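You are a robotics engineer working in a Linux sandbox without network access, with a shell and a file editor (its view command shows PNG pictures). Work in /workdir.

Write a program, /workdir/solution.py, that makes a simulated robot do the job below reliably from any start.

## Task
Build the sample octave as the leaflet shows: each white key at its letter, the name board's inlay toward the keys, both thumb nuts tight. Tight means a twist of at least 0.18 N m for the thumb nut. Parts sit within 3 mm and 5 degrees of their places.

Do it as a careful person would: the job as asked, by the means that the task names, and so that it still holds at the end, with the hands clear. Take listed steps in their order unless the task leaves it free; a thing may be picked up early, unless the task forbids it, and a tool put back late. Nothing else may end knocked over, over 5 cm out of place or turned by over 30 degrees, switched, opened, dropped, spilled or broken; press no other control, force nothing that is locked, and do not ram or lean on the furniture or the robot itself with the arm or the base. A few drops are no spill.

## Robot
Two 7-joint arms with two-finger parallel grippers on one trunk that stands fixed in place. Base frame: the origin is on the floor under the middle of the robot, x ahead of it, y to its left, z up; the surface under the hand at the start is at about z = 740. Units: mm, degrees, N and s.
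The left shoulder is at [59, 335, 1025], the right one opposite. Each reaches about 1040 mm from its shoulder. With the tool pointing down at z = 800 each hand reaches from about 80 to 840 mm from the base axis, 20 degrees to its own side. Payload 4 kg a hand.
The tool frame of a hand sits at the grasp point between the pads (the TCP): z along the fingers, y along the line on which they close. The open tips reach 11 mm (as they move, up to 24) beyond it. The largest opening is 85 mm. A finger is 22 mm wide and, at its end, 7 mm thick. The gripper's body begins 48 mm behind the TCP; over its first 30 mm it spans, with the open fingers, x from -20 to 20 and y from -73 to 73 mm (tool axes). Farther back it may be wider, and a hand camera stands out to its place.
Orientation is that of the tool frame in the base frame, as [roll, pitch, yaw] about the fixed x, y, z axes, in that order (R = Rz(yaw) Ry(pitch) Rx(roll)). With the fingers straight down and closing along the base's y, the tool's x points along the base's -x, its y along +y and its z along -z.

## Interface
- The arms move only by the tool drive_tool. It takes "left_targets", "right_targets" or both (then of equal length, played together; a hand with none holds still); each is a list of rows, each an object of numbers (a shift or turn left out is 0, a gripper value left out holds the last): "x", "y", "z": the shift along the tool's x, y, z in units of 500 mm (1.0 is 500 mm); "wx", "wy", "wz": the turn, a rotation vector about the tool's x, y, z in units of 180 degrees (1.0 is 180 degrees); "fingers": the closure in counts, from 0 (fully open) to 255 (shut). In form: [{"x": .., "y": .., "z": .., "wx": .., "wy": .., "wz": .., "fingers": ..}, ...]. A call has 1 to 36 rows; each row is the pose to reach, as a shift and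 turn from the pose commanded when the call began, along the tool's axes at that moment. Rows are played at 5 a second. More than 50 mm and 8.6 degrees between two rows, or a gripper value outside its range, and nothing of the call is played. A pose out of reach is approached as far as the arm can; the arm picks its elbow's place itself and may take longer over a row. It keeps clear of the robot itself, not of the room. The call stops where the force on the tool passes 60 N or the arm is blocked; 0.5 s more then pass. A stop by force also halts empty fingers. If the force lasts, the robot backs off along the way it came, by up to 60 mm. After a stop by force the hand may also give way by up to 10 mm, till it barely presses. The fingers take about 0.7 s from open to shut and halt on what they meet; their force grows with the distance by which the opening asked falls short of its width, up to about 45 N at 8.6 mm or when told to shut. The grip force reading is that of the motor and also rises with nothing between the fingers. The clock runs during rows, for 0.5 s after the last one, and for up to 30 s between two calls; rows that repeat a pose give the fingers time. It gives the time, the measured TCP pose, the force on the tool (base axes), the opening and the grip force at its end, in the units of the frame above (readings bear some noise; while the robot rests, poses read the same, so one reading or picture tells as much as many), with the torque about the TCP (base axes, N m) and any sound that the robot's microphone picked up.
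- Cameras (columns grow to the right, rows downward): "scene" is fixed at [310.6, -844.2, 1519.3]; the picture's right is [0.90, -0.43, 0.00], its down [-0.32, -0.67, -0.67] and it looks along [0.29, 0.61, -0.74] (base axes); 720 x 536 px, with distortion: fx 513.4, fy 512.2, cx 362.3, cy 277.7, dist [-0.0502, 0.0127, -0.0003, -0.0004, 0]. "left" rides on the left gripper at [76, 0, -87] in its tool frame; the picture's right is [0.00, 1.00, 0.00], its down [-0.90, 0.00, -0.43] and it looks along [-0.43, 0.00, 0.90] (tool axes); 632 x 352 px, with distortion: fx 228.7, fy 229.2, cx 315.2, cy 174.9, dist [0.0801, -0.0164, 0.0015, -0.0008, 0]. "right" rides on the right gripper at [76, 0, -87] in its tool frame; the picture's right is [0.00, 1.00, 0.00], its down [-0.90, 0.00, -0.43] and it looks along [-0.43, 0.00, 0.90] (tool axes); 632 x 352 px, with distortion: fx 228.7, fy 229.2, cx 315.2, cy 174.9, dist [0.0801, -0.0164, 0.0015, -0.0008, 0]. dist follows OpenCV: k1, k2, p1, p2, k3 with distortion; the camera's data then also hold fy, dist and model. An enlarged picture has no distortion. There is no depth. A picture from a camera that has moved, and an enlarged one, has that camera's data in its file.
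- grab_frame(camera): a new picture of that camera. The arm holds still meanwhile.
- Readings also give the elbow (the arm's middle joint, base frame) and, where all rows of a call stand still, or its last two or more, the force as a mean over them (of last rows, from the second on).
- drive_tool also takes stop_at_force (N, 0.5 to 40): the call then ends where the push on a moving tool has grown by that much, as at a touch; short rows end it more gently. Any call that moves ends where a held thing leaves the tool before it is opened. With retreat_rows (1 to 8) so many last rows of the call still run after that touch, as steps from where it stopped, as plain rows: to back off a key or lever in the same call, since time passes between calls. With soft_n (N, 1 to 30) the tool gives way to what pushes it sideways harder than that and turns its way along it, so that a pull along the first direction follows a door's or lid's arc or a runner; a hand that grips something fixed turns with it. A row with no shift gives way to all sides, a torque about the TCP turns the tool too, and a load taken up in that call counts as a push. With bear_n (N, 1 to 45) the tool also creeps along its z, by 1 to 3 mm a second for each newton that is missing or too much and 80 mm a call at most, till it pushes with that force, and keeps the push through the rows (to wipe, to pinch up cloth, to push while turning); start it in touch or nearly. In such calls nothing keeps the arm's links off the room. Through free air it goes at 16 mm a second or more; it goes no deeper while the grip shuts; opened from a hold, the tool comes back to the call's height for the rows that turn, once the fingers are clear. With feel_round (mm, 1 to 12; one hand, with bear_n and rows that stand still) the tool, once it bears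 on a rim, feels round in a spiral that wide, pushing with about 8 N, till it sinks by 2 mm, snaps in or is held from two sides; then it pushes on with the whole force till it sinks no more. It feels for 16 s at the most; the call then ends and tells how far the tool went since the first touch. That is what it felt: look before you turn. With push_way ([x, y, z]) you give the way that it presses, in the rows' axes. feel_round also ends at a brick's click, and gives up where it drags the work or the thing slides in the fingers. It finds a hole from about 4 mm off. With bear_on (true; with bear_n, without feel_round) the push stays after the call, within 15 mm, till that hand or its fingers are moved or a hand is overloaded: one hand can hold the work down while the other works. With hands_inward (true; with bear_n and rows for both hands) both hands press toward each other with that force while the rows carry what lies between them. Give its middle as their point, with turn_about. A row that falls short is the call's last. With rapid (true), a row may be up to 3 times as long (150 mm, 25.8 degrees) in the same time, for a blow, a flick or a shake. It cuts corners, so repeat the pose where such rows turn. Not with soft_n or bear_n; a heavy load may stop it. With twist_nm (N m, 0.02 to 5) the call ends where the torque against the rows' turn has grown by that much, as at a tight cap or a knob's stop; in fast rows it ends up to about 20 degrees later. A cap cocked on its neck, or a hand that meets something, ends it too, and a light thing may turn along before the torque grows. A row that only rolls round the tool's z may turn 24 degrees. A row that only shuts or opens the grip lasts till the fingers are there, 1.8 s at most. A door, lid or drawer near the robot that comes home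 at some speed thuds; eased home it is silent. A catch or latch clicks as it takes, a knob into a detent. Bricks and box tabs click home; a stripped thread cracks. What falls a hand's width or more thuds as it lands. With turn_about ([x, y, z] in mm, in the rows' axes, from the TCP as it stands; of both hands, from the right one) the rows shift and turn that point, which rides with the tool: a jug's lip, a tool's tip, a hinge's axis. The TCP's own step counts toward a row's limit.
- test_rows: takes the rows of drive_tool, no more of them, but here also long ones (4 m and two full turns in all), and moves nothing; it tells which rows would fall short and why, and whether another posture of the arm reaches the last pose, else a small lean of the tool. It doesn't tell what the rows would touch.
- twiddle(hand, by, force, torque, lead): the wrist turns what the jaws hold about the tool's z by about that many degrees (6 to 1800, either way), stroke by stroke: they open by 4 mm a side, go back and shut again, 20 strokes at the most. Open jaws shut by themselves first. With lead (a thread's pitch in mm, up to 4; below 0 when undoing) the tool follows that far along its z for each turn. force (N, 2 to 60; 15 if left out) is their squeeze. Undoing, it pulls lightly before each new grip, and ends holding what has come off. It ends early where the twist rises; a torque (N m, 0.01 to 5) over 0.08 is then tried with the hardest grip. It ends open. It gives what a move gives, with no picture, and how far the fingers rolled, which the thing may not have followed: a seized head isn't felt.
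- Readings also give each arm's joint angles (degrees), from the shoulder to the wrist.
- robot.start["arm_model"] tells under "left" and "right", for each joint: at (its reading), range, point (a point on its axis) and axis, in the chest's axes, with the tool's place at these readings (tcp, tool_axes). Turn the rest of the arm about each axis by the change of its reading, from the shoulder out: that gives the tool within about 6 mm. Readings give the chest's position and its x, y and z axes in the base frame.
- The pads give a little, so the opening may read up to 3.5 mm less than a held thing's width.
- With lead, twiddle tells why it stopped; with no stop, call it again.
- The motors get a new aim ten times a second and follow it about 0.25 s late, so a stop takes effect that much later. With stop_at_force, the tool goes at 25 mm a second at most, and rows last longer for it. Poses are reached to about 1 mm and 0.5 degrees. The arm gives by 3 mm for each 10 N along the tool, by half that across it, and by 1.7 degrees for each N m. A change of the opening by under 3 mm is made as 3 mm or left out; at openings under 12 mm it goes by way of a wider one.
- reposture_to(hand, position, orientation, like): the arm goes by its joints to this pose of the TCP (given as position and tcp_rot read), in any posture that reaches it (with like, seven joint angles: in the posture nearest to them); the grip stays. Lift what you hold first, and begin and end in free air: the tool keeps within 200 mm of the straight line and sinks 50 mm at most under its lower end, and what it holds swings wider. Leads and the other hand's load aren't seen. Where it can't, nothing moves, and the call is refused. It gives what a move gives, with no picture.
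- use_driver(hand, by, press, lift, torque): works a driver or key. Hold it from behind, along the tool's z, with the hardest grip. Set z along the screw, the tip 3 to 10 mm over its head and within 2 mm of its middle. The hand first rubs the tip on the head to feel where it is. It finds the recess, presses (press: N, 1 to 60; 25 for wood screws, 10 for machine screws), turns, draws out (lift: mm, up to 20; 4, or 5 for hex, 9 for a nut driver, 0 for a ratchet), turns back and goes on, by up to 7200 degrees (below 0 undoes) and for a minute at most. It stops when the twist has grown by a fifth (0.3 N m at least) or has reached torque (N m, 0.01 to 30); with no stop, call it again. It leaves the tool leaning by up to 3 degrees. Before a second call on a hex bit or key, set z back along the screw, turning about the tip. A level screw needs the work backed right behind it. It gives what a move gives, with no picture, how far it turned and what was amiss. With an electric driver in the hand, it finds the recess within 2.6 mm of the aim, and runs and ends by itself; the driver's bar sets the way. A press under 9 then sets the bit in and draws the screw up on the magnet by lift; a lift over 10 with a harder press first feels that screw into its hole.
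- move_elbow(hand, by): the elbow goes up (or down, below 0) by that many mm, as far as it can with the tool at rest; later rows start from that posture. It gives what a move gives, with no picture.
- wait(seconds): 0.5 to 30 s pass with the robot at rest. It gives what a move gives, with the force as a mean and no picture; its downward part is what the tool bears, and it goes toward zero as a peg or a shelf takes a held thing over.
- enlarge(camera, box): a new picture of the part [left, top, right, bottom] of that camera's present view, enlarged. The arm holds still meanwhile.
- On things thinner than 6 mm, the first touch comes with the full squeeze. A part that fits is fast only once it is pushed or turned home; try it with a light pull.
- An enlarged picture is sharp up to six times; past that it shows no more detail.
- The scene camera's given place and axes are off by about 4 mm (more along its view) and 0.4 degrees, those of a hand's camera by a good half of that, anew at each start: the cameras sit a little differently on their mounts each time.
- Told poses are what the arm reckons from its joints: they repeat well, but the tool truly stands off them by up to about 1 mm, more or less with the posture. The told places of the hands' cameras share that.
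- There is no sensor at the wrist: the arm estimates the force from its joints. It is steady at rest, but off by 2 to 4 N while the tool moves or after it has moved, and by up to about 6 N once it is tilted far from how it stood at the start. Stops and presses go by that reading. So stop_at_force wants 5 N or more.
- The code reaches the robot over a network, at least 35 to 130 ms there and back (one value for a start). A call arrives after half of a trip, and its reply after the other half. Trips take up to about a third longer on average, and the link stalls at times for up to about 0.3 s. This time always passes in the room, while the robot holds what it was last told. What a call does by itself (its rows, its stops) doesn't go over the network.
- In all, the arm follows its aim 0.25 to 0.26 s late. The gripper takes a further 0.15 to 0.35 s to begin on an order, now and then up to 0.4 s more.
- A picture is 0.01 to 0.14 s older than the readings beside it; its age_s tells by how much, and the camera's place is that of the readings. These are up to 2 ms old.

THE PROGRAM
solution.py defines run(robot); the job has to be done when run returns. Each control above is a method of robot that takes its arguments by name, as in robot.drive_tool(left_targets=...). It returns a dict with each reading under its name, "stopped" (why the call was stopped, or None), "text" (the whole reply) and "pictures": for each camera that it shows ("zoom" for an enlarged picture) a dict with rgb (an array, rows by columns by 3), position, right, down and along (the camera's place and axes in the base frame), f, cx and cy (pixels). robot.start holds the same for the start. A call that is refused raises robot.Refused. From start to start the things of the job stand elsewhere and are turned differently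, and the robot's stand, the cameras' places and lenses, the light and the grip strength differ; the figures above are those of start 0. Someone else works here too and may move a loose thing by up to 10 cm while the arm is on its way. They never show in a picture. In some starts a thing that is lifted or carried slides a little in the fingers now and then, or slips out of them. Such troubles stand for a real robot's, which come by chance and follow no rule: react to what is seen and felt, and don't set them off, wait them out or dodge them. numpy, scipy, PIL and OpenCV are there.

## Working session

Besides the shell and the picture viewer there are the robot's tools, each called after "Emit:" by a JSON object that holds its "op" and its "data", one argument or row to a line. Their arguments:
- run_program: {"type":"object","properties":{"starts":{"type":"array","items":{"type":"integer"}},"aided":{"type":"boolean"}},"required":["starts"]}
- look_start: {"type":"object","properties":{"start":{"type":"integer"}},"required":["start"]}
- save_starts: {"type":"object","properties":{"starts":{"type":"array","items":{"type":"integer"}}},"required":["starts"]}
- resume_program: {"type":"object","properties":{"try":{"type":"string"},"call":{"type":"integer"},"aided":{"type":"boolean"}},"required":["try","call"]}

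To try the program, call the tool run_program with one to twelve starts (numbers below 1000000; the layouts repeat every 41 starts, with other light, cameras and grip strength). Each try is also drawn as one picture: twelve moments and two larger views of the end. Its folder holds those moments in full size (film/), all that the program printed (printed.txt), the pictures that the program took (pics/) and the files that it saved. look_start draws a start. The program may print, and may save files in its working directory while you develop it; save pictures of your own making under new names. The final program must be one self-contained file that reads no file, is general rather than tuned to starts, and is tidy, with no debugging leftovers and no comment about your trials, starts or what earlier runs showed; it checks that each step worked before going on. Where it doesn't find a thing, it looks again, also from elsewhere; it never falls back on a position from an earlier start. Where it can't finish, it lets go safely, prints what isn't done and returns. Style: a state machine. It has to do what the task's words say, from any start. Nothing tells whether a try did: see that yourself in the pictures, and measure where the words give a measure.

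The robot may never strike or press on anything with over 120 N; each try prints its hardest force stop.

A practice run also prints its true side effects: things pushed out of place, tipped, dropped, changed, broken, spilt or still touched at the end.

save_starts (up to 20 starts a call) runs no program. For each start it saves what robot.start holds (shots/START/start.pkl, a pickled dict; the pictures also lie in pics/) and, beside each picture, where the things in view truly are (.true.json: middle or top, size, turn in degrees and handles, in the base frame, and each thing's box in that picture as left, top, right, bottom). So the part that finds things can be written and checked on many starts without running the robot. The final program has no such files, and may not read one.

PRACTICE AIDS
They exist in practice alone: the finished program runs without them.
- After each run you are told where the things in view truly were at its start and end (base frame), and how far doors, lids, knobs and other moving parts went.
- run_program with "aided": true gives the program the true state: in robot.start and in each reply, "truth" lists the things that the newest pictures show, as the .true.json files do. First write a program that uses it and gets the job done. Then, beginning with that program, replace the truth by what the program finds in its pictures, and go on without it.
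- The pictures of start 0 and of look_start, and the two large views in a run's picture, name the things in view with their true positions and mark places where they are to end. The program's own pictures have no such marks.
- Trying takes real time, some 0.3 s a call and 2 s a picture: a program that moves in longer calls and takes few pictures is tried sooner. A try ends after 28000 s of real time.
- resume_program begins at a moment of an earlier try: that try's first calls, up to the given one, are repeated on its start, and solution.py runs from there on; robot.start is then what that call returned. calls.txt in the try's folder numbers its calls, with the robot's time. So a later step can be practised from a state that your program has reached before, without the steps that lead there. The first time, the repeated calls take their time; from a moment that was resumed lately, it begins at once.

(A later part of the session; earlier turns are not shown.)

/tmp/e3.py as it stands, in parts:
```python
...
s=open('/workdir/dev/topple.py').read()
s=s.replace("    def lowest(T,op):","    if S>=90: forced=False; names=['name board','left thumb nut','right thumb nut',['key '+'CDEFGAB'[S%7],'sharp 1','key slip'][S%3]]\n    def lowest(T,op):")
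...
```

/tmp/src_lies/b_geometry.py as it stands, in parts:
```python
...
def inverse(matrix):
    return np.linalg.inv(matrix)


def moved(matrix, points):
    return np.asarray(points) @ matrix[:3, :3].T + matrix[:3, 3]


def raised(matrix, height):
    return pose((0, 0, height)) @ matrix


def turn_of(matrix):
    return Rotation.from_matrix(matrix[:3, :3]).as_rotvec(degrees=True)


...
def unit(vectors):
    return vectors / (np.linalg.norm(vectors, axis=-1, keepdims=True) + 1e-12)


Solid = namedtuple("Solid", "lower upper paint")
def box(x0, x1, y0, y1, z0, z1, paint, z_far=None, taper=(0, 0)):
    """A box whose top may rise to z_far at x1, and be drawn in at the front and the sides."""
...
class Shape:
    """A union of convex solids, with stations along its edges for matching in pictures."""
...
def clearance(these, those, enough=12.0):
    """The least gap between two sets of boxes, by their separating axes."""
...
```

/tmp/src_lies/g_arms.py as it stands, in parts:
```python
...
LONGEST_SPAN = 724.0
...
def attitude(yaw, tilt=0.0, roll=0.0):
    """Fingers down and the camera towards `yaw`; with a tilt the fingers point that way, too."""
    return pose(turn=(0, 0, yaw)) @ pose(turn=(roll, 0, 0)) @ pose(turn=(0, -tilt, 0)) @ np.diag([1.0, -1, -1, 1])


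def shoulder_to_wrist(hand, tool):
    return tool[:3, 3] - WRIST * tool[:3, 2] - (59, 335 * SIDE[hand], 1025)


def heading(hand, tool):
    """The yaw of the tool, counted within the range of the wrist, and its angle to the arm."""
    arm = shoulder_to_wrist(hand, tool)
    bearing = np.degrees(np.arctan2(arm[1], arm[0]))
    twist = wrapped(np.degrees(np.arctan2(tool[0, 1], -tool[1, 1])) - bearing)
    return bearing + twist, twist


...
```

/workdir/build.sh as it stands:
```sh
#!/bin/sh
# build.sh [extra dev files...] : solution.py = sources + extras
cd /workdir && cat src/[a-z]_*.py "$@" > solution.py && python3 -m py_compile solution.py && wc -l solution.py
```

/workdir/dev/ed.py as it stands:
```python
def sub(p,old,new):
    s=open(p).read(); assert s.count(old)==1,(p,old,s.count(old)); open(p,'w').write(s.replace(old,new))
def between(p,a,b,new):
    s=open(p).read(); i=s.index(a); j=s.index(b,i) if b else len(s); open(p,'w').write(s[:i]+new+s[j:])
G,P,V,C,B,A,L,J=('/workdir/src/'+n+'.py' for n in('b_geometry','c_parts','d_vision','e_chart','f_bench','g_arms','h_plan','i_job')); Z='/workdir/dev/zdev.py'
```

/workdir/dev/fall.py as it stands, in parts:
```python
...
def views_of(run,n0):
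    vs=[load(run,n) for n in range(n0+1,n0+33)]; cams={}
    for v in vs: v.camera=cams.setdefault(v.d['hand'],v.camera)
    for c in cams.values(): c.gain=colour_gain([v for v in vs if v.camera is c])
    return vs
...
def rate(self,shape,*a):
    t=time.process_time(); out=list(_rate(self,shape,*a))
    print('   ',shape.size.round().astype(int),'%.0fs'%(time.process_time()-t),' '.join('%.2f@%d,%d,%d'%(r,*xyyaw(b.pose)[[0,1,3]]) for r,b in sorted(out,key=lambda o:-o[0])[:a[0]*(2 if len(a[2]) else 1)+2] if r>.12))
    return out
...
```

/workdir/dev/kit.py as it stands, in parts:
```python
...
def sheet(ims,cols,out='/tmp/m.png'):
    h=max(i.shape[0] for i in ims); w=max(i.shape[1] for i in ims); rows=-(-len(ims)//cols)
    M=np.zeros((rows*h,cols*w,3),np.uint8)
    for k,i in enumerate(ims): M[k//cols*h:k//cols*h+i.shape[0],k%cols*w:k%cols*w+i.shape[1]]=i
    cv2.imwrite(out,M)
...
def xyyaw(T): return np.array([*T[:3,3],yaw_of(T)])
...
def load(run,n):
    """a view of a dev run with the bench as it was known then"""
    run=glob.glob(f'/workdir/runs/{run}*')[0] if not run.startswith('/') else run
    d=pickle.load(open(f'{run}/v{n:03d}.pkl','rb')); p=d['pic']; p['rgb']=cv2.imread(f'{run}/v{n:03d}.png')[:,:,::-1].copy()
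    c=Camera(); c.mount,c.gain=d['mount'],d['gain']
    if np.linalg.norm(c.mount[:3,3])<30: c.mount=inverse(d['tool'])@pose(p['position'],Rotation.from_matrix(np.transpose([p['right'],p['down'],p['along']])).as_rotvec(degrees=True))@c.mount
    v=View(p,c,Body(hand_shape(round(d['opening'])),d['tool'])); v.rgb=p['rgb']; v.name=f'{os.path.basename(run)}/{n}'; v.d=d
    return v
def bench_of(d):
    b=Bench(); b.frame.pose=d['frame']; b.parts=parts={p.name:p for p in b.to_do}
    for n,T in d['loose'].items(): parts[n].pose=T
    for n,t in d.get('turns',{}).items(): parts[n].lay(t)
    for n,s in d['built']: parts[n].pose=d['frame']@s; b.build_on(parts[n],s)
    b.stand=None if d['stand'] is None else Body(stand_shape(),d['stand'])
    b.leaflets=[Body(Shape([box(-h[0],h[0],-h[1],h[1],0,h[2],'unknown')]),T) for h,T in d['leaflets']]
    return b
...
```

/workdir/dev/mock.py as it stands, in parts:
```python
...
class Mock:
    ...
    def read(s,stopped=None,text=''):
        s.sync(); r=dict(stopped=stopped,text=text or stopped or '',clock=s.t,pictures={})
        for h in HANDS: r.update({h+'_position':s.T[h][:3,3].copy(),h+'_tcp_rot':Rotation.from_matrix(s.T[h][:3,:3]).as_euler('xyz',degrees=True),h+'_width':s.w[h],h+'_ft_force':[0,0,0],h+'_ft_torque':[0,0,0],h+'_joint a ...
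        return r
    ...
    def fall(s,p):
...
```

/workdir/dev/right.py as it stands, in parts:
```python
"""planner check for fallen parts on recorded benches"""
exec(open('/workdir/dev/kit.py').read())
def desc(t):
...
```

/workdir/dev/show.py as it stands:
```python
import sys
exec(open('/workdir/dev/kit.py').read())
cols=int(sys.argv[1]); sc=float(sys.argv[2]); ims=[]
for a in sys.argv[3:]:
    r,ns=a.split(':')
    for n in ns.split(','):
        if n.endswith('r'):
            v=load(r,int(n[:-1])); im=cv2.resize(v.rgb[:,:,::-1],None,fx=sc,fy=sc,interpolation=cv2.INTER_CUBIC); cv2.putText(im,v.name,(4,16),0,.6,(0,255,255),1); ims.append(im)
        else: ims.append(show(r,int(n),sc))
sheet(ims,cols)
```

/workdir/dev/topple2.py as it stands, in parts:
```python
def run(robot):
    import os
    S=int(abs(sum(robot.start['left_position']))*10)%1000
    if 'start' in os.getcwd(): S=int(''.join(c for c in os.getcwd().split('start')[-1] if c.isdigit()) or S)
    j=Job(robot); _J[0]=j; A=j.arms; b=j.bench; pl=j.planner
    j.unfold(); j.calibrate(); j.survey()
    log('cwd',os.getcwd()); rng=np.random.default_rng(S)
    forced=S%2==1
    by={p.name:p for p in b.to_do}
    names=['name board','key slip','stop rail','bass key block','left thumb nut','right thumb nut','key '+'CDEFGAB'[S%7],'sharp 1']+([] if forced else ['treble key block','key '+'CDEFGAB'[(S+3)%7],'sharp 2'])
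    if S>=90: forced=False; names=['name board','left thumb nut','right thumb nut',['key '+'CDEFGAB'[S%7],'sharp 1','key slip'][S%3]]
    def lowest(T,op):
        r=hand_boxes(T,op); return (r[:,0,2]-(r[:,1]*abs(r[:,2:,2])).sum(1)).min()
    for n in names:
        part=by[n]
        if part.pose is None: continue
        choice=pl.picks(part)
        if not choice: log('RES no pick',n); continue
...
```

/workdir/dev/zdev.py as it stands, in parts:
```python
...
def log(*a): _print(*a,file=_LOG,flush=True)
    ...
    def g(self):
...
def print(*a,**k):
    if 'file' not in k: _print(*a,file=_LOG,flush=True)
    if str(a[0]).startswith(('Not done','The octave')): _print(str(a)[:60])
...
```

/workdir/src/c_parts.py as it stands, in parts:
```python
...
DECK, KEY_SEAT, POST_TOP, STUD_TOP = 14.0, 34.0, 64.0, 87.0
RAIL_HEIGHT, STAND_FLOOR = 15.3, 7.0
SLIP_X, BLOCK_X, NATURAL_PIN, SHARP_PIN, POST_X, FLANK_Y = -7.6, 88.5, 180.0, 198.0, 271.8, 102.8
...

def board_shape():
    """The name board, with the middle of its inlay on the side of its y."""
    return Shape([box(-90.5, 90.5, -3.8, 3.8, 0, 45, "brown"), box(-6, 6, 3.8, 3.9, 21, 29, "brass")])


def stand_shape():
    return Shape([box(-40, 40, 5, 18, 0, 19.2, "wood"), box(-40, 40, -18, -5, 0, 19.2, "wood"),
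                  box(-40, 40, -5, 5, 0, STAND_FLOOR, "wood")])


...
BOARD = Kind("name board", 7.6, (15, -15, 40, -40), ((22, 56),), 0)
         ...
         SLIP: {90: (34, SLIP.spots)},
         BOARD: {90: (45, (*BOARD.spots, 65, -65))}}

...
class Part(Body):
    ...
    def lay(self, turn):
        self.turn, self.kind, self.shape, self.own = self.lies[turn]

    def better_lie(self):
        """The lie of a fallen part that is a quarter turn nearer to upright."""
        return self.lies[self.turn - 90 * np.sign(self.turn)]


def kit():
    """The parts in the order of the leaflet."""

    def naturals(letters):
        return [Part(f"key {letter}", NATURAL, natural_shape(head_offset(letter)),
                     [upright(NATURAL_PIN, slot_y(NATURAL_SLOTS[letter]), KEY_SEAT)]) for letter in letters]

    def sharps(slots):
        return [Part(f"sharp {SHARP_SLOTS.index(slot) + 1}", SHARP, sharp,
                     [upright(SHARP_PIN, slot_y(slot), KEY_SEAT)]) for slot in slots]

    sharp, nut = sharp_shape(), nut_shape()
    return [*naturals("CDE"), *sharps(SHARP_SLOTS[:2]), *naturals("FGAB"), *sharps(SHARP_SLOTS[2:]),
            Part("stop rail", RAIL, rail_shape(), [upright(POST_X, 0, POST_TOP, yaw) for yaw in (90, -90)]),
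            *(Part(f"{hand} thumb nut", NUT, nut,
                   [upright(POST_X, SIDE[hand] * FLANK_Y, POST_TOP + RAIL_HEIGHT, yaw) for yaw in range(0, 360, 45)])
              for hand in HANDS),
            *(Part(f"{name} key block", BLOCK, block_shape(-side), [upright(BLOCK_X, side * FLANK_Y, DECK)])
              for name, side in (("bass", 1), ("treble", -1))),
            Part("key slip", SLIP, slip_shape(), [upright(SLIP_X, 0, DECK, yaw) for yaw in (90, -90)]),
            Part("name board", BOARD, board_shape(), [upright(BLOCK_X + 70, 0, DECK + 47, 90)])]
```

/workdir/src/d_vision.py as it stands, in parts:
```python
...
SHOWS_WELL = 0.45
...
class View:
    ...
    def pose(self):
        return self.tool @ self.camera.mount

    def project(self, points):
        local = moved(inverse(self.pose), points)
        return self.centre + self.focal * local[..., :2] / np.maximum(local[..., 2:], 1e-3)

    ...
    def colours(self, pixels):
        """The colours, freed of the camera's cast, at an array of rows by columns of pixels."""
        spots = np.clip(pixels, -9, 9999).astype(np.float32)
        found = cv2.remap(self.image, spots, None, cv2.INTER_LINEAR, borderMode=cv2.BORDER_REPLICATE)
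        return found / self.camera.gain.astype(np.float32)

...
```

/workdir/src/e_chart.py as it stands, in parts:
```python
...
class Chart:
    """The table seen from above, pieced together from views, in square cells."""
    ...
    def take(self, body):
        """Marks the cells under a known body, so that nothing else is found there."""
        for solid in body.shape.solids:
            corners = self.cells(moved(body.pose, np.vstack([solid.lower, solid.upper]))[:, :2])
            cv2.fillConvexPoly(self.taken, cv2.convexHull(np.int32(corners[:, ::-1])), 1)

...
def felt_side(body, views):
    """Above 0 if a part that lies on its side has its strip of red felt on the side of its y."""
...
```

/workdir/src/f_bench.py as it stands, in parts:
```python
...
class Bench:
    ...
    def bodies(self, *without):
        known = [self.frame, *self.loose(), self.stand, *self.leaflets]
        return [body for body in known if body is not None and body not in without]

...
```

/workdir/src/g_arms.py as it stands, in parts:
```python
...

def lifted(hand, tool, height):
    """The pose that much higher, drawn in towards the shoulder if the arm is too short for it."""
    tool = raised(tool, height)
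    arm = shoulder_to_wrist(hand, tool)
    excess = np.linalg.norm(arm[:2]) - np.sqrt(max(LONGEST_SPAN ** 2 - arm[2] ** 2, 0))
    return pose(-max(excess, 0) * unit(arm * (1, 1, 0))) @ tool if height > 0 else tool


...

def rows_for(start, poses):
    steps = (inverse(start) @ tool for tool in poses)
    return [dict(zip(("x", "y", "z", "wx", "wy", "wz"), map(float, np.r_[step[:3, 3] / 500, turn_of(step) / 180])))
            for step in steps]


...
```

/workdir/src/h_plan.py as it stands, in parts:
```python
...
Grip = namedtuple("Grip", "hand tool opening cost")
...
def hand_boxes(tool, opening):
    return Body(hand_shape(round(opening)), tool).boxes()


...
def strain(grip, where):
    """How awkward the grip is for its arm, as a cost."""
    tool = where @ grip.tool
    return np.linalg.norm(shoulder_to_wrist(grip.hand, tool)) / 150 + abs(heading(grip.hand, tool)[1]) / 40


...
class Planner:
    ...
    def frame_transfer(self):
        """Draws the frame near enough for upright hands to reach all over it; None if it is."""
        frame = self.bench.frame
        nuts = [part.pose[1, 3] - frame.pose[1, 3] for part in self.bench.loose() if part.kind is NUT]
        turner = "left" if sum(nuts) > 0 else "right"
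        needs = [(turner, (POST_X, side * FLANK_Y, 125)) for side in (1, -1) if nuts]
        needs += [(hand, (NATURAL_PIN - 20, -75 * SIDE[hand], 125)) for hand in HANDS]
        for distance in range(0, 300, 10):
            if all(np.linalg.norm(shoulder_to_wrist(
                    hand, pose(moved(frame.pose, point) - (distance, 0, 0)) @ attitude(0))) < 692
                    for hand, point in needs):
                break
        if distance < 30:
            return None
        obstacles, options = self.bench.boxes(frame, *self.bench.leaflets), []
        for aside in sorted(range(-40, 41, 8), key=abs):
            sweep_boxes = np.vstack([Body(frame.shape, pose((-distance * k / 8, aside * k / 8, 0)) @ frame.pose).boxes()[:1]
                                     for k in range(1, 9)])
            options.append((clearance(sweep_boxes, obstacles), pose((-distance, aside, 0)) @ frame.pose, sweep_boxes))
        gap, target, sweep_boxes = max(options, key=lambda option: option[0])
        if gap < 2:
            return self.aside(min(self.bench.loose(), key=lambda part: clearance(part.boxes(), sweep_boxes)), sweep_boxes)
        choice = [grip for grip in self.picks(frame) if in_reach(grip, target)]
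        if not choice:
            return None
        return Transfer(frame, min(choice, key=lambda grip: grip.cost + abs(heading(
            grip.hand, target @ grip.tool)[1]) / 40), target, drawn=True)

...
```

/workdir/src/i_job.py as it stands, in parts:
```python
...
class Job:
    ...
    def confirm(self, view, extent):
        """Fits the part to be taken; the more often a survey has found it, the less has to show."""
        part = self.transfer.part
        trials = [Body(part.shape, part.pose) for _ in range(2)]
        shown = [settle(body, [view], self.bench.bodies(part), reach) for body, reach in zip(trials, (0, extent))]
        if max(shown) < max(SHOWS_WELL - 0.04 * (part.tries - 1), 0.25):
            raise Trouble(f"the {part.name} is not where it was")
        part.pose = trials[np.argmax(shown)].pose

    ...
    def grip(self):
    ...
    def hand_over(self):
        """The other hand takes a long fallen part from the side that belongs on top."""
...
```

View /tmp/m.png

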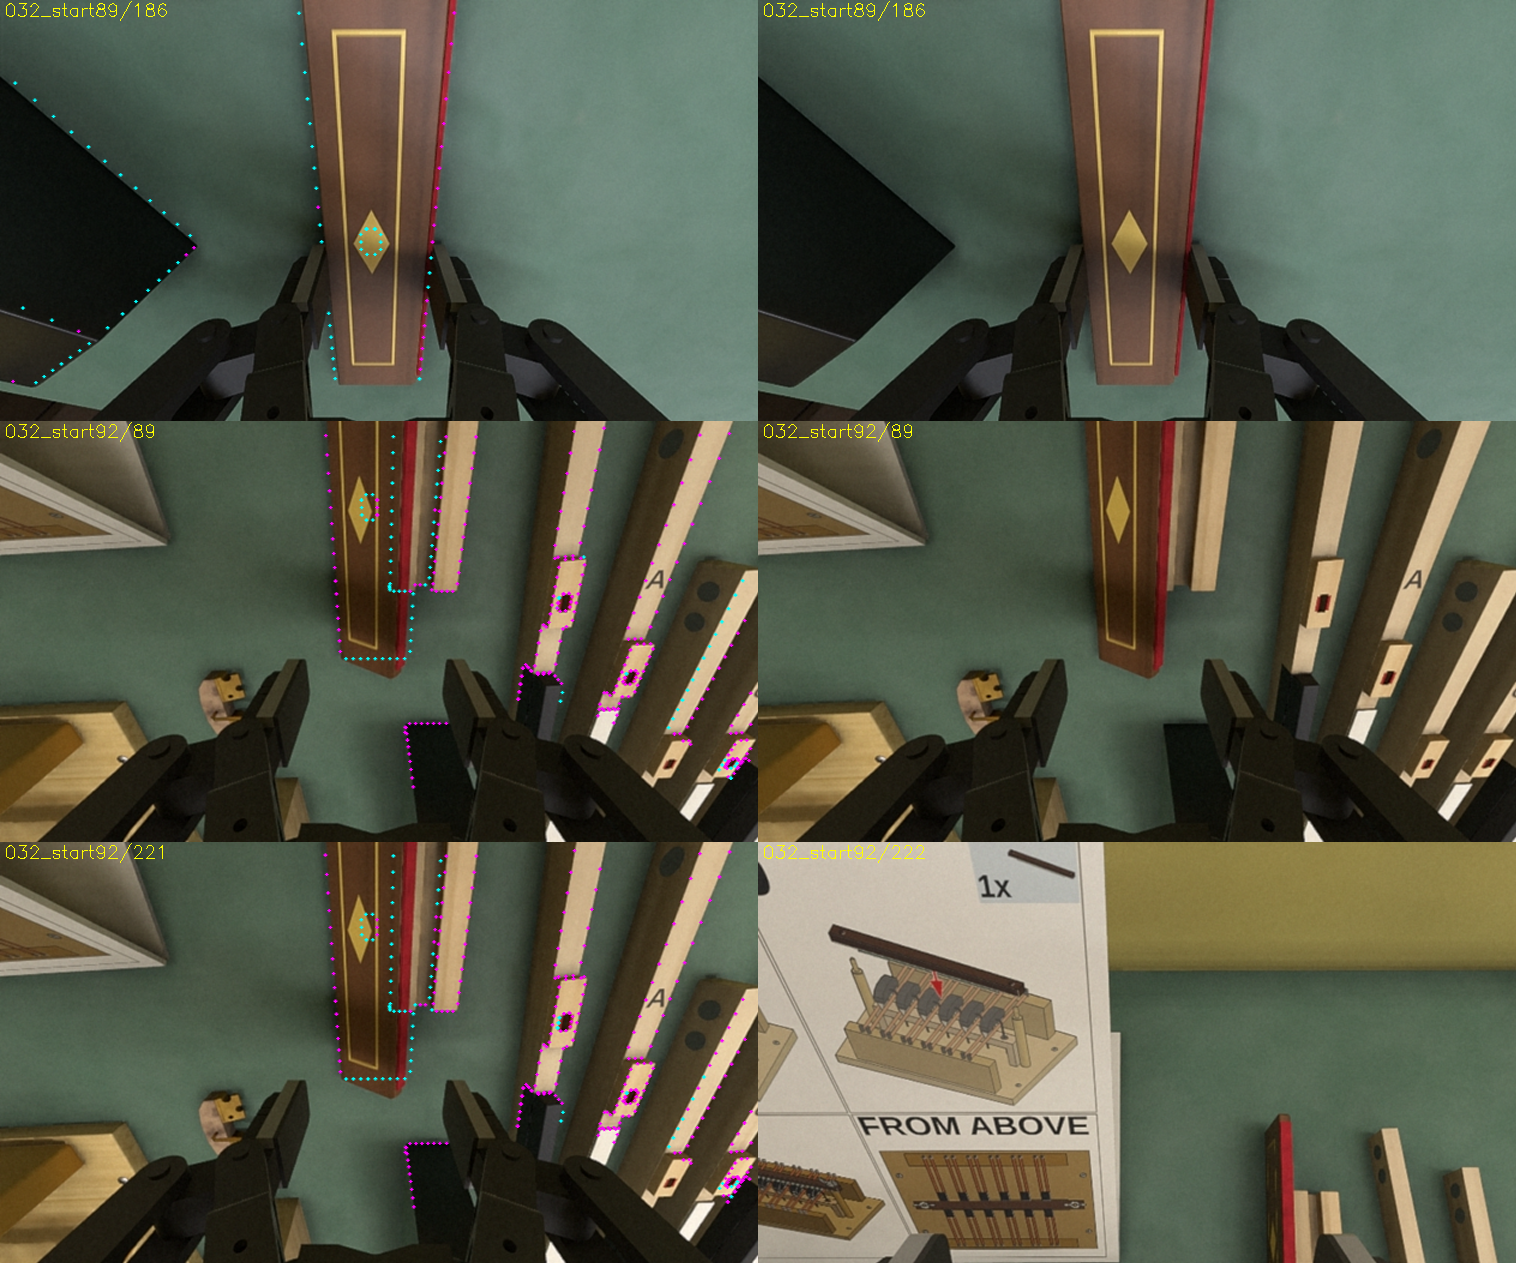

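```bash
cd /workdir; cat > /tmp/q.py <<'EOF'
exec(open('/workdir/dev/kit.py').read())
ims=[]
for run,n in (('032_start89',185),('032_start89',186),('031_start88',595),('031_start88',596)):
    v=load(run,n); b=bench_of(v.d['state']); p=b.parts['name board']
    S=7; x,y=np.meshgrid(np.arange(-105,105,1/S),np.arange(32,-32,-1/S))
    P=moved(p.pose,np.dstack([x,y,0*x+7.7])); im=np.uint8(np.clip(v.colours(v.project(P))[...,::-1]*1.3,0,255)).copy()
    for k in range(-100,101,10): cv2.line(im,((k+105)*S,0),((k+105)*S,12),(255,255,255),1); cv2.putText(im,str(k),((k+105)*S-10,26),0,.4,(255,255,255),1)
    for k in range(-30,31,5): cv2.line(im,(0,(32-k)*S),(12,(32-k)*S),(255,255,255),1); cv2.putText(im,str(k),(14,(32-k)*S+4),0,.4,(255,255,255),1)
    ims.append(im); print(p.own.round(1))
sheet(ims[:3],1)
EOF
python3 /tmp/q.py | head -4
```

```text
[[ 1.   0.   0.   0. ]
 [ 0.   0.  -1.  22.5]
 [ 0.   1.   0.   3.8]
 [ 0.   0.   0.   1. ]]
```

View /tmp/m.png

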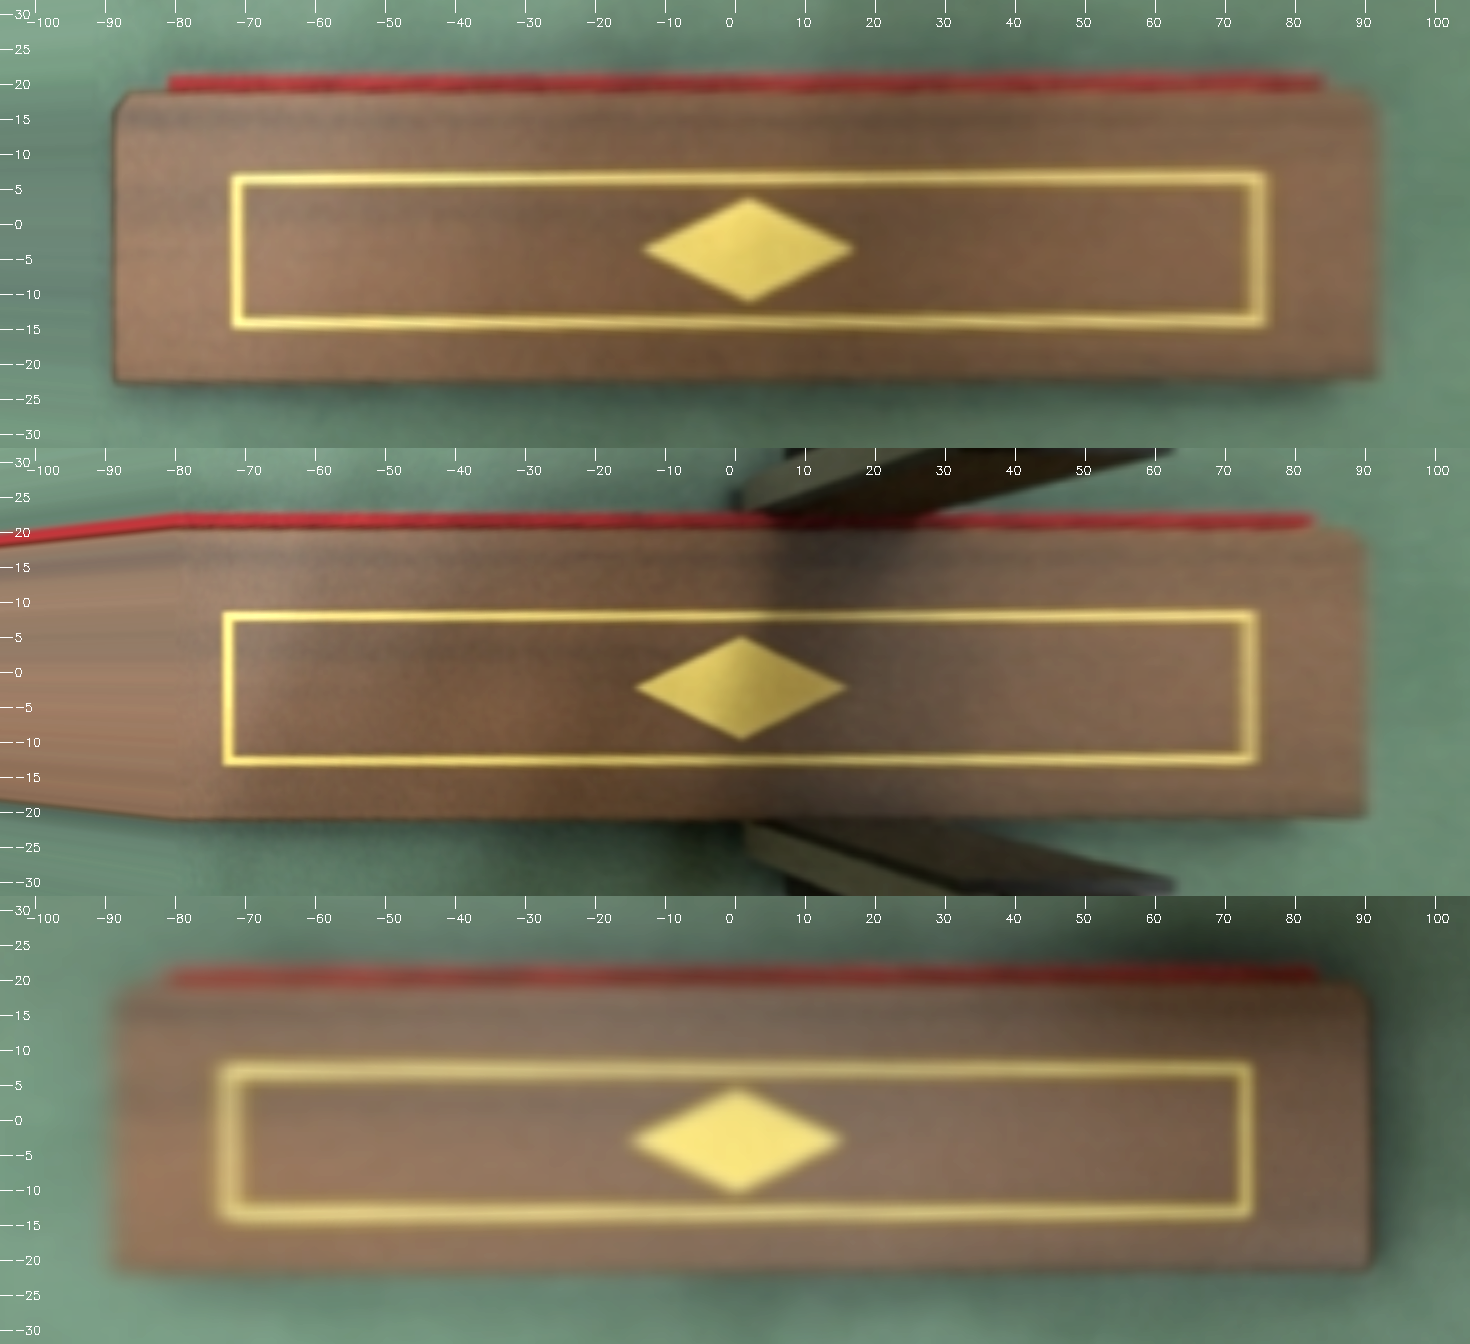

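```bash
cd /workdir; grep -A7 "^hand_over" runs/032_start90/log.txt | cut -c1-250; grep -B8 -A2 "fell short" runs/032_start90/log.txt | cut -c1-250 | head -14; grep -B5 "fell short" runs/032_start91/log.txt | cut -c1-200; sed -n 1,3p runs/032_start90/calls.txt | cut -c1-300; python3 dev/show.py 2 1.1 032_start90:122,124,162,165r; python3 - <<'EOF'
import cv2,numpy as np
m=cv2.imread('/tmp/m.png'); a=[cv2.resize(cv2.imread(f'/workdir/runs/032_start{s}/scene.png'),(m.shape[1]//2,440)) for s in (90,92)]
cv2.imwrite('/tmp/m.png',np.vstack([m,np.hstack(a)]))
EOF
```

```text
hand_over call 259 t=405 pic 123
   like v124 508 q 0.27 slid [-0. -0. -0.]
   call 263 drive_tool stopped in row 17 (right hand): the force on the tool changed by as much as was asked; the
   feel from [ 28.22 -56.55  48.96] [-0.08  0.03  0.16] to [ 2.92 -3.15  3.86] [-0.53 -0.18  0.08] F [ 1.1 -0.9  1. ] w 22.4
  TROUBLE the right hand did not get the name board
hand_over: the right hand did not get the name board
recover call 267 t=427 pic 124
carry call 267 t=427 pic 124
aim call 268 t=431 pic 124
   like v125 508 q 0.25 slid [ 0. -0. -0.]
   like v126 508 q 0.27 slid [-0.  0.  0.]
lower call 272 t=435 pic 126
   off 273 left 9 [1.1 0.3 3.3] [-0.23  0.4  -0.07] F [2.0, -0.2, 2.3] J [1.3, 78.5, 3.3, 31.8, 9.9, 30.1, -19.9]
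--
hand_over call 336 t=537 pic 161
   like v162 569 q 0.24 slid [-0.  0. -0.]
   call 340 drive_tool stopped in row 16 (right hand): the force on the tool changed by as much as was asked; the
   feel from [ 28.48 -56.58  49.28] [-0.02  0.28 -0.33] to [ 3.28 -6.18  4.78] [-0.52 -0.28  0.09] F [ 1.9 -1.  -0.1] w 22.4
  TROUBLE the right hand did not get the name board
hand_over: the right hand did not get the name board
recover call 344 t=560 pic 162
carry call 344 t=560 pic 162
aim call 345 t=564 pic 162
   like v163 569 q 0.24 slid [-0.  0. -0.]
   like v164 569 q 0.23 slid [ 0.  0. -0.]
lower call 349 t=568 pic 164
   feel from [-0.4  1.3 33.5] [0.14 0.   0.31] to [ 0.4 -0.3  2.2] [-0.5  0.1  0. ] F [ 1.6 -0.3  3.1] w 43.5
   like v074 250 q 0.61 slid [ 0. -0. -0.]
lower call 142 t=223 pic 74
   feel from [-0.17 -0.1  12.5 ] [0.1 0.1 0.2] to [-0.17 -0.3   1.9 ] [-0.1 -0.1 -0.2] F [-0.2 -0.9  3.4] w 26.4
release call 143 t=224 pic 74
choose call 145 t=228 pic 74
== right thumb nut right at [ 740.   -520.     92.52] grip [ 9.5   0.   25.25] z [-0.64  0.   -0.77] flip False cost 14.3 to [ 740.   -520.     92.52] table 0 cpu 0.7 turn 180 right [-23.65   0.    23.5 ] [ 0.77  0.   -0.64] to [ 460.   -600.     92.
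approach call 145 t=228 pic 74
   off 146 right 17 [-1.08 -7.99 -2.85] [31.32 29.16 76.36] F [-0.8, -2.0, -1.3] J [-15.0, 80.4, -10.1, 3.2, 12.0, 100.7, 25.8]
  TROUBLE the right arm fell short
approach: the right arm fell short
recover call 146 t=230 pic 74
survey call 149 t=237 pic 74
RES dropped left thumb nut [ 718.28 -648.52   -3.57]
   fit v037 3 q 0.96 [ 0.39 -0.29 -0.    0.    0.    0.  ]
   fit v037 3 q 0.96 [ 0.39 -0.29 -0.    0.    0.    0.  ]
   feel from [-1.19 -0.04 60.95] [ 1.13 -0.4  -1.59] to [0.91 0.06 0.15] [-0.32  0.2  -0.21] F [ 1.1  1.1 -2.1] w 40.0
   off 78 right 6 [-1.4  0.6  0.2] [-12.46   1.09  -0.78] F [0.6, 1.1, -1.9] J 
RES right thumb nut trouble the right arm fell short
1 6.3 s reposture_to
2 13.4 s reposture_to
3 15.4 s drive_tool
```

View /tmp/m.png

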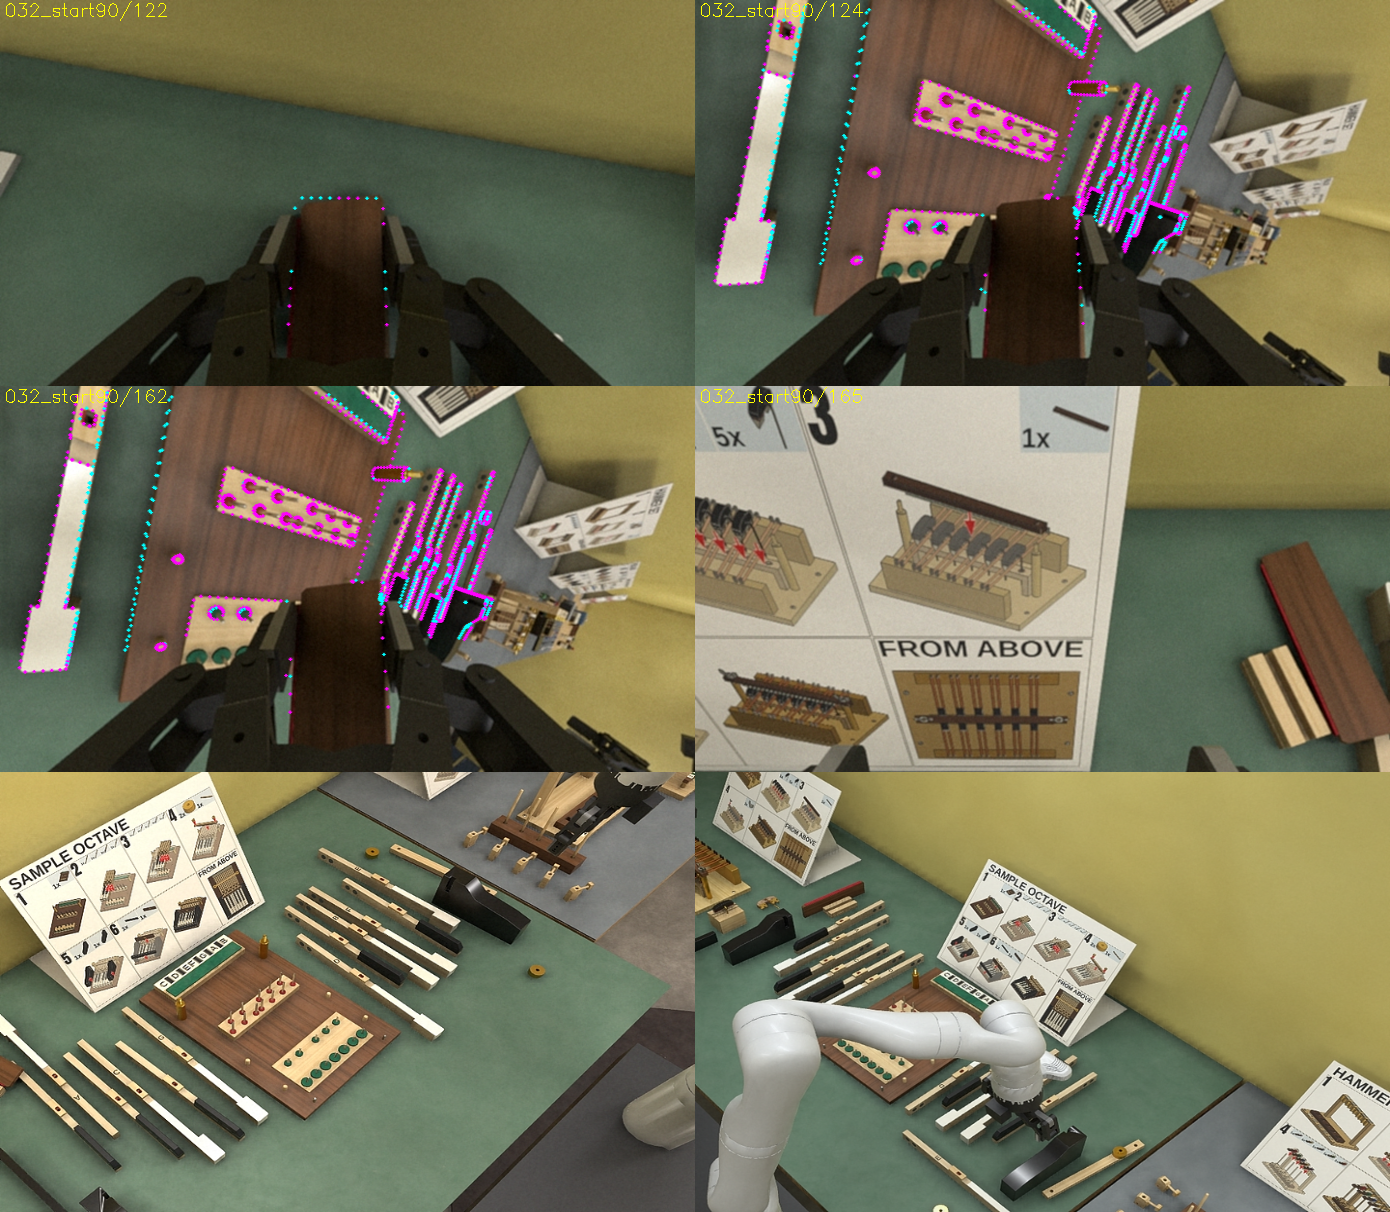

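```bash
cd /workdir; cat > /tmp/e4.py <<'EOF'
exec(open('/workdir/dev/ed.py').read())
between(P,"def board_shape","def stand_shape",'''def board_shape():
    """The name board, with a strip of felt under it and its inlay on the side of its y."""
    diamond = np.array([(15, 3.8, 25), (0, 3.8, 17.5), (-15, 3.8, 25), (0, 3.8, 32.5)])
    return Shape([box(-90.5, 90.5, -3.8, 3.8, 2.5, 44, "brown"), box(-82, 82, -3.4, 3.4, 0, 2.5, "red"),
                  Solid(diamond, diamond + (0, 0.1, 0), "brass")])


''')
sub(P,"STAND_FLOOR = 15.3, 7.0","STAND_FLOOR = 15.3, 8.0")
sub(P,"DECK + 47, 90)","DECK + 48, 90)")
sub(P,"BOARD: {90: (45, (*BOARD.spots, 65, -65))}}","BOARD: {90: (44, (*BOARD.spots, 65, -65)), 180: (7.6, BOARD.spots)}}")
between(A,"def lifted(","def rows_for",'''def span_of(hand, tool):
    return np.linalg.norm(shoulder_to_wrist(hand, tool))


def drawn_in(hand, tool, span=LONGEST_SPAN):
    """The pose, drawn in towards the shoulder if an arm of that span is too short for it."""
    arm = shoulder_to_wrist(hand, tool)
    excess = np.linalg.norm(arm[:2]) - np.sqrt(max(span ** 2 - arm[2] ** 2, 0))
    return pose(-excess * unit(arm * (1, 1, 0))) @ tool if excess > 0 else tool


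def lifted(hand, tool, height):
    return drawn_in(hand, raised(tool, height)) if height > 0 else tool


def between(hand, start, end, shares):
    """Poses on the straightest way within reach, turning about the vertical the way that the wrist can."""
    yaws = [heading(hand, tool)[0] for tool in (start, end)]
    leans = [pose(turn=(0, 0, -yaw)) @ tool for yaw, tool in zip(yaws, (start, end))]
    change = turn_of(inverse(leans[0]) @ leans[1])
    span = max(LONGEST_SPAN, span_of(hand, start), span_of(hand, end))
    poses = []
    for share in shares:
        tool = pose(turn=(0, 0, yaws[0] + share * (yaws[1] - yaws[0]))) @ leans[0] @ pose(turn=share * change)
        tool[:3, 3] = start[:3, 3] + share * (end[:3, 3] - start[:3, 3])
        poses.append(drawn_in(hand, tool, span))
    return poses


def way(hand, start, end, pace):
    """A pose for each row of a move that begins and ends gently; pace 1 is the arm's fastest."""
    samples = between(hand, start, end, np.linspace(0, 1, 17))
    steps = [inverse(a) @ b for a, b in zip(samples, samples[1:])]
    longest = max(max(np.linalg.norm(step[:3, 3]) / 47, np.linalg.norm(turn_of(step)) / 8) for step in steps)
    rows = len(steps) * longest / pace
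    if rows <= 1:
        return [end]
    speeds = np.r_[0.5, np.ones(int(np.ceil(rows)) - 1), 0.5]
    return between(hand, start, end, np.cumsum(speeds) / speeds.sum())


''')
sub(L,"return np.linalg.norm(shoulder_to_wrist(grip.hand, tool)) / 150","return span_of(grip.hand, tool) / 150")
sub(L,'''            if all(np.linalg.norm(shoulder_to_wrist(
                    hand, pose(moved(frame.pose, point) - (distance, 0, 0)) @ attitude(0))) < 692
                    for hand, point in needs):''','''            if all(span_of(hand, pose(moved(frame.pose, point) - (distance, 0, 0)) @ attitude(0)) < 692
                   for hand, point in needs):''')
sub(J,"max(SHOWS_WELL - 0.04 * (part.tries - 1), 0.25)","max(SHOWS_WELL - 0.05 * (part.tries - 1), 0.15)")
EOF
python3 /tmp/e4.py && ./build.sh
cat > dev/rate.py <<'EOF'
"""ratings of one kind in a recorded survey, all else taken as the run found it: rate.py run:k:name"""
exec(open('/workdir/dev/fall.py').read().split("if __name__")[0])
import re
Chart.rate=rate
for a in sys.argv[1:]:
    run,k,name=a.split(':'); d=glob.glob(f'/workdir/runs/{run}*')[0]
    ms=re.findall(r'^survey call (\d+) t=\d+ pic (\d+)',open(d+'/log.txt').read(),re.M); c,n0=map(int,ms[int(k)])
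    vs=views_of(run,n0); f=min(x for x in glob.glob(d+'/st*.pkl') if int(os.path.basename(x)[2:6])>c); b=bench_of(pickle.load(open(f,'rb'))); b.room=1
    mine=[p for p in b.to_do if name in p.name]; was=[None if p.pose is None else (xyyaw(p.pose).round()[[0,1,3]].tolist(),p.turn) for p in mine]
    for p in mine: p.lay(0); p.pose=None
    b.stand=None if name=='board' else b.stand; b.leaflets=[]
    b.chart=Chart(vs); [b.chart.take(x) for x in b.bodies()]
    print(a,'was',was)
    (b.find_board if name=='board' else b.find_alike)(mine,[])
    print('  now',[None if p.pose is None else (xyyaw(p.pose).round()[[0,1,3]].tolist(),p.turn,round(felt_side(p,vs),2) if name=='board' else '') for p in mine],flush=True)
EOF
(python3 dev/rate.py 032_start86:2:nut 032_start93:1:nut 030_start82:1:nut 032_start92:3:nut 032_start90:1:board 032_start90:4:board > /tmp/fa.txt 2>&1 &); python3 dev/rate.py 032_start92:1:board 032_start92:6:board 032_start89:1:board 032_start82:2:board 032_start82:0:board 032_start84:0:board > /tmp/fb.txt 2>&1; sleep 15; cat /tmp/fa.txt /tmp/fb.txt | cut -c1-200
```

```text
1912 solution.py
032_start86:2:nut was [([419.0, -516.0, -119.0], 90), ([673.0, -627.0, -4.0], 0)]
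    [28 28 15] 4s 0.74@672,-626,-4 0.21@419,-516,6 0.19@665,447,-10 0.19@665,447,-10
    [15 28 28] 4s 0.37@672,-626,128 0.34@419,-516,-118
    [28 28 15] 4s 0.58@673,-626,-1 0.21@664,447,168
  now [([673.0, -627.0, -4.0], 0, ''), ([419.0, -516.0, -119.0], 90, '')]
032_start93:1:nut was [([900.0, -443.0, -1.0], 0), ([717.0, -430.0, 168.0], 90)]
    [28 28 15] 4s 0.75@900,-442,-1 0.27@728,-428,0 0.17@716,596,3 0.15@537,738,-4
    [15 28 28] 5s 0.36@899,-444,-74 0.34@898,-443,-179
    [28 28 15] 2s 0.54@901,-442,0 0.28@728,-429,-8
  now [([900.0, -443.0, -1.0], 0, ''), ([717.0, -430.0, 168.0], 90, '')]
Traceback (most recent call last):
  File "/workdir/dev/rate.py", line 8, in <module>
    vs=views_of(run,n0); f=min(x for x in glob.glob(d+'/st*.pkl') if int(os.path.basename(x)[2:6])>c); b=bench_of(pickle.load(open(f,'rb'))); b.room=1
                           ~~~^^^^^^^^^^^^^^^^^^^^^^^^^^^^^^^^^^^^^^^^^^^^^^^^^^^^^^^^^^^^^^^^^^^^^^^
ValueError: min() iterable argument is empty
032_start92:1:board was [([805.0, 435.0, 177.0], 90)]
    [181  36  52] 4s 
    [181   8  44] 5s 
    [181  44   8] 5s 0.26@805,434,-3
    [181   8  44] 3s 
    [80 36 19] 3s 0.34@802,408,-3
  now [([805.0, 434.0, -4.0], 90, np.float32(-1.21))]
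Traceback (most recent call last):
  File "/workdir/dev/rate.py", line 8, in <module>
    vs=views_of(run,n0); f=min(x for x in glob.glob(d+'/st*.pkl') if int(os.path.basename(x)[2:6])>c); b=bench_of(pickle.load(open(f,'rb'))); b.room=1
                           ~~~^^^^^^^^^^^^^^^^^^^^^^^^^^^^^^^^^^^^^^^^^^^^^^^^^^^^^^^^^^^^^^^^^^^^^^^
ValueError: min() iterable argument is empty
```

```bash
cd /workdir; cat > /tmp/q.py <<'EOF'
exec(open('/workdir/dev/kit.py').read())
for f in sorted(glob.glob('/workdir/runs/03[12]*/st*hand_over.pkl')):
    d=pickle.load(open(f,'rb')); b=bench_of(d); n,g,*r=d['transfer']; p=b.parts[n]; g=Grip(*g); s=Grip(*r[4][0])
    T2=p.own@inverse(p.better_lie().own)@s.tool
    print(f[14:],n,g.tool[:3,2].round(2),'%.1f %.1f'%(clearance(hand_boxes(g.tool,g.opening),hand_boxes(T2,s.opening),40),clearance(hand_boxes(d['hold'],p.kind.width),hand_boxes(T2,s.opening),40)))
EOF
python3 /tmp/q.py
```

```text
031_start88/st0350_hand_over.pkl name board [ 0.  0. -1.] 14.0 14.1
032_start82/st0205_hand_over.pkl name board [ 0.  0. -1.] 14.0 13.7
032_start86/st0439_hand_over.pkl treble key block [ 0.  0. -1.] 8.2 8.0
032_start86/st0572_hand_over.pkl name board [ 0.28  0.   -0.96] 8.4 8.6
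032_start89/st0173_hand_over.pkl stop rail [ 0.  0. -1.] 9.0 9.8
032_start89/st0252_hand_over.pkl stop rail [ 0.  0. -1.] 9.0 9.4
032_start89/st0328_hand_over.pkl key slip [ 0.  0. -1.] 19.0 19.1
032_start89/st0524_hand_over.pkl name board [ 0.  0. -1.] 14.0 18.9
032_start90/st0259_hand_over.pkl name board [ 0.64  0.   -0.77] 10.6 12.1
032_start90/st0336_hand_over.pkl name board [ 0.64  0.   -0.77] 10.6 11.6
032_start91/st0239_hand_over.pkl name board [ 0.28  0.   -0.96] 8.4 8.6
```

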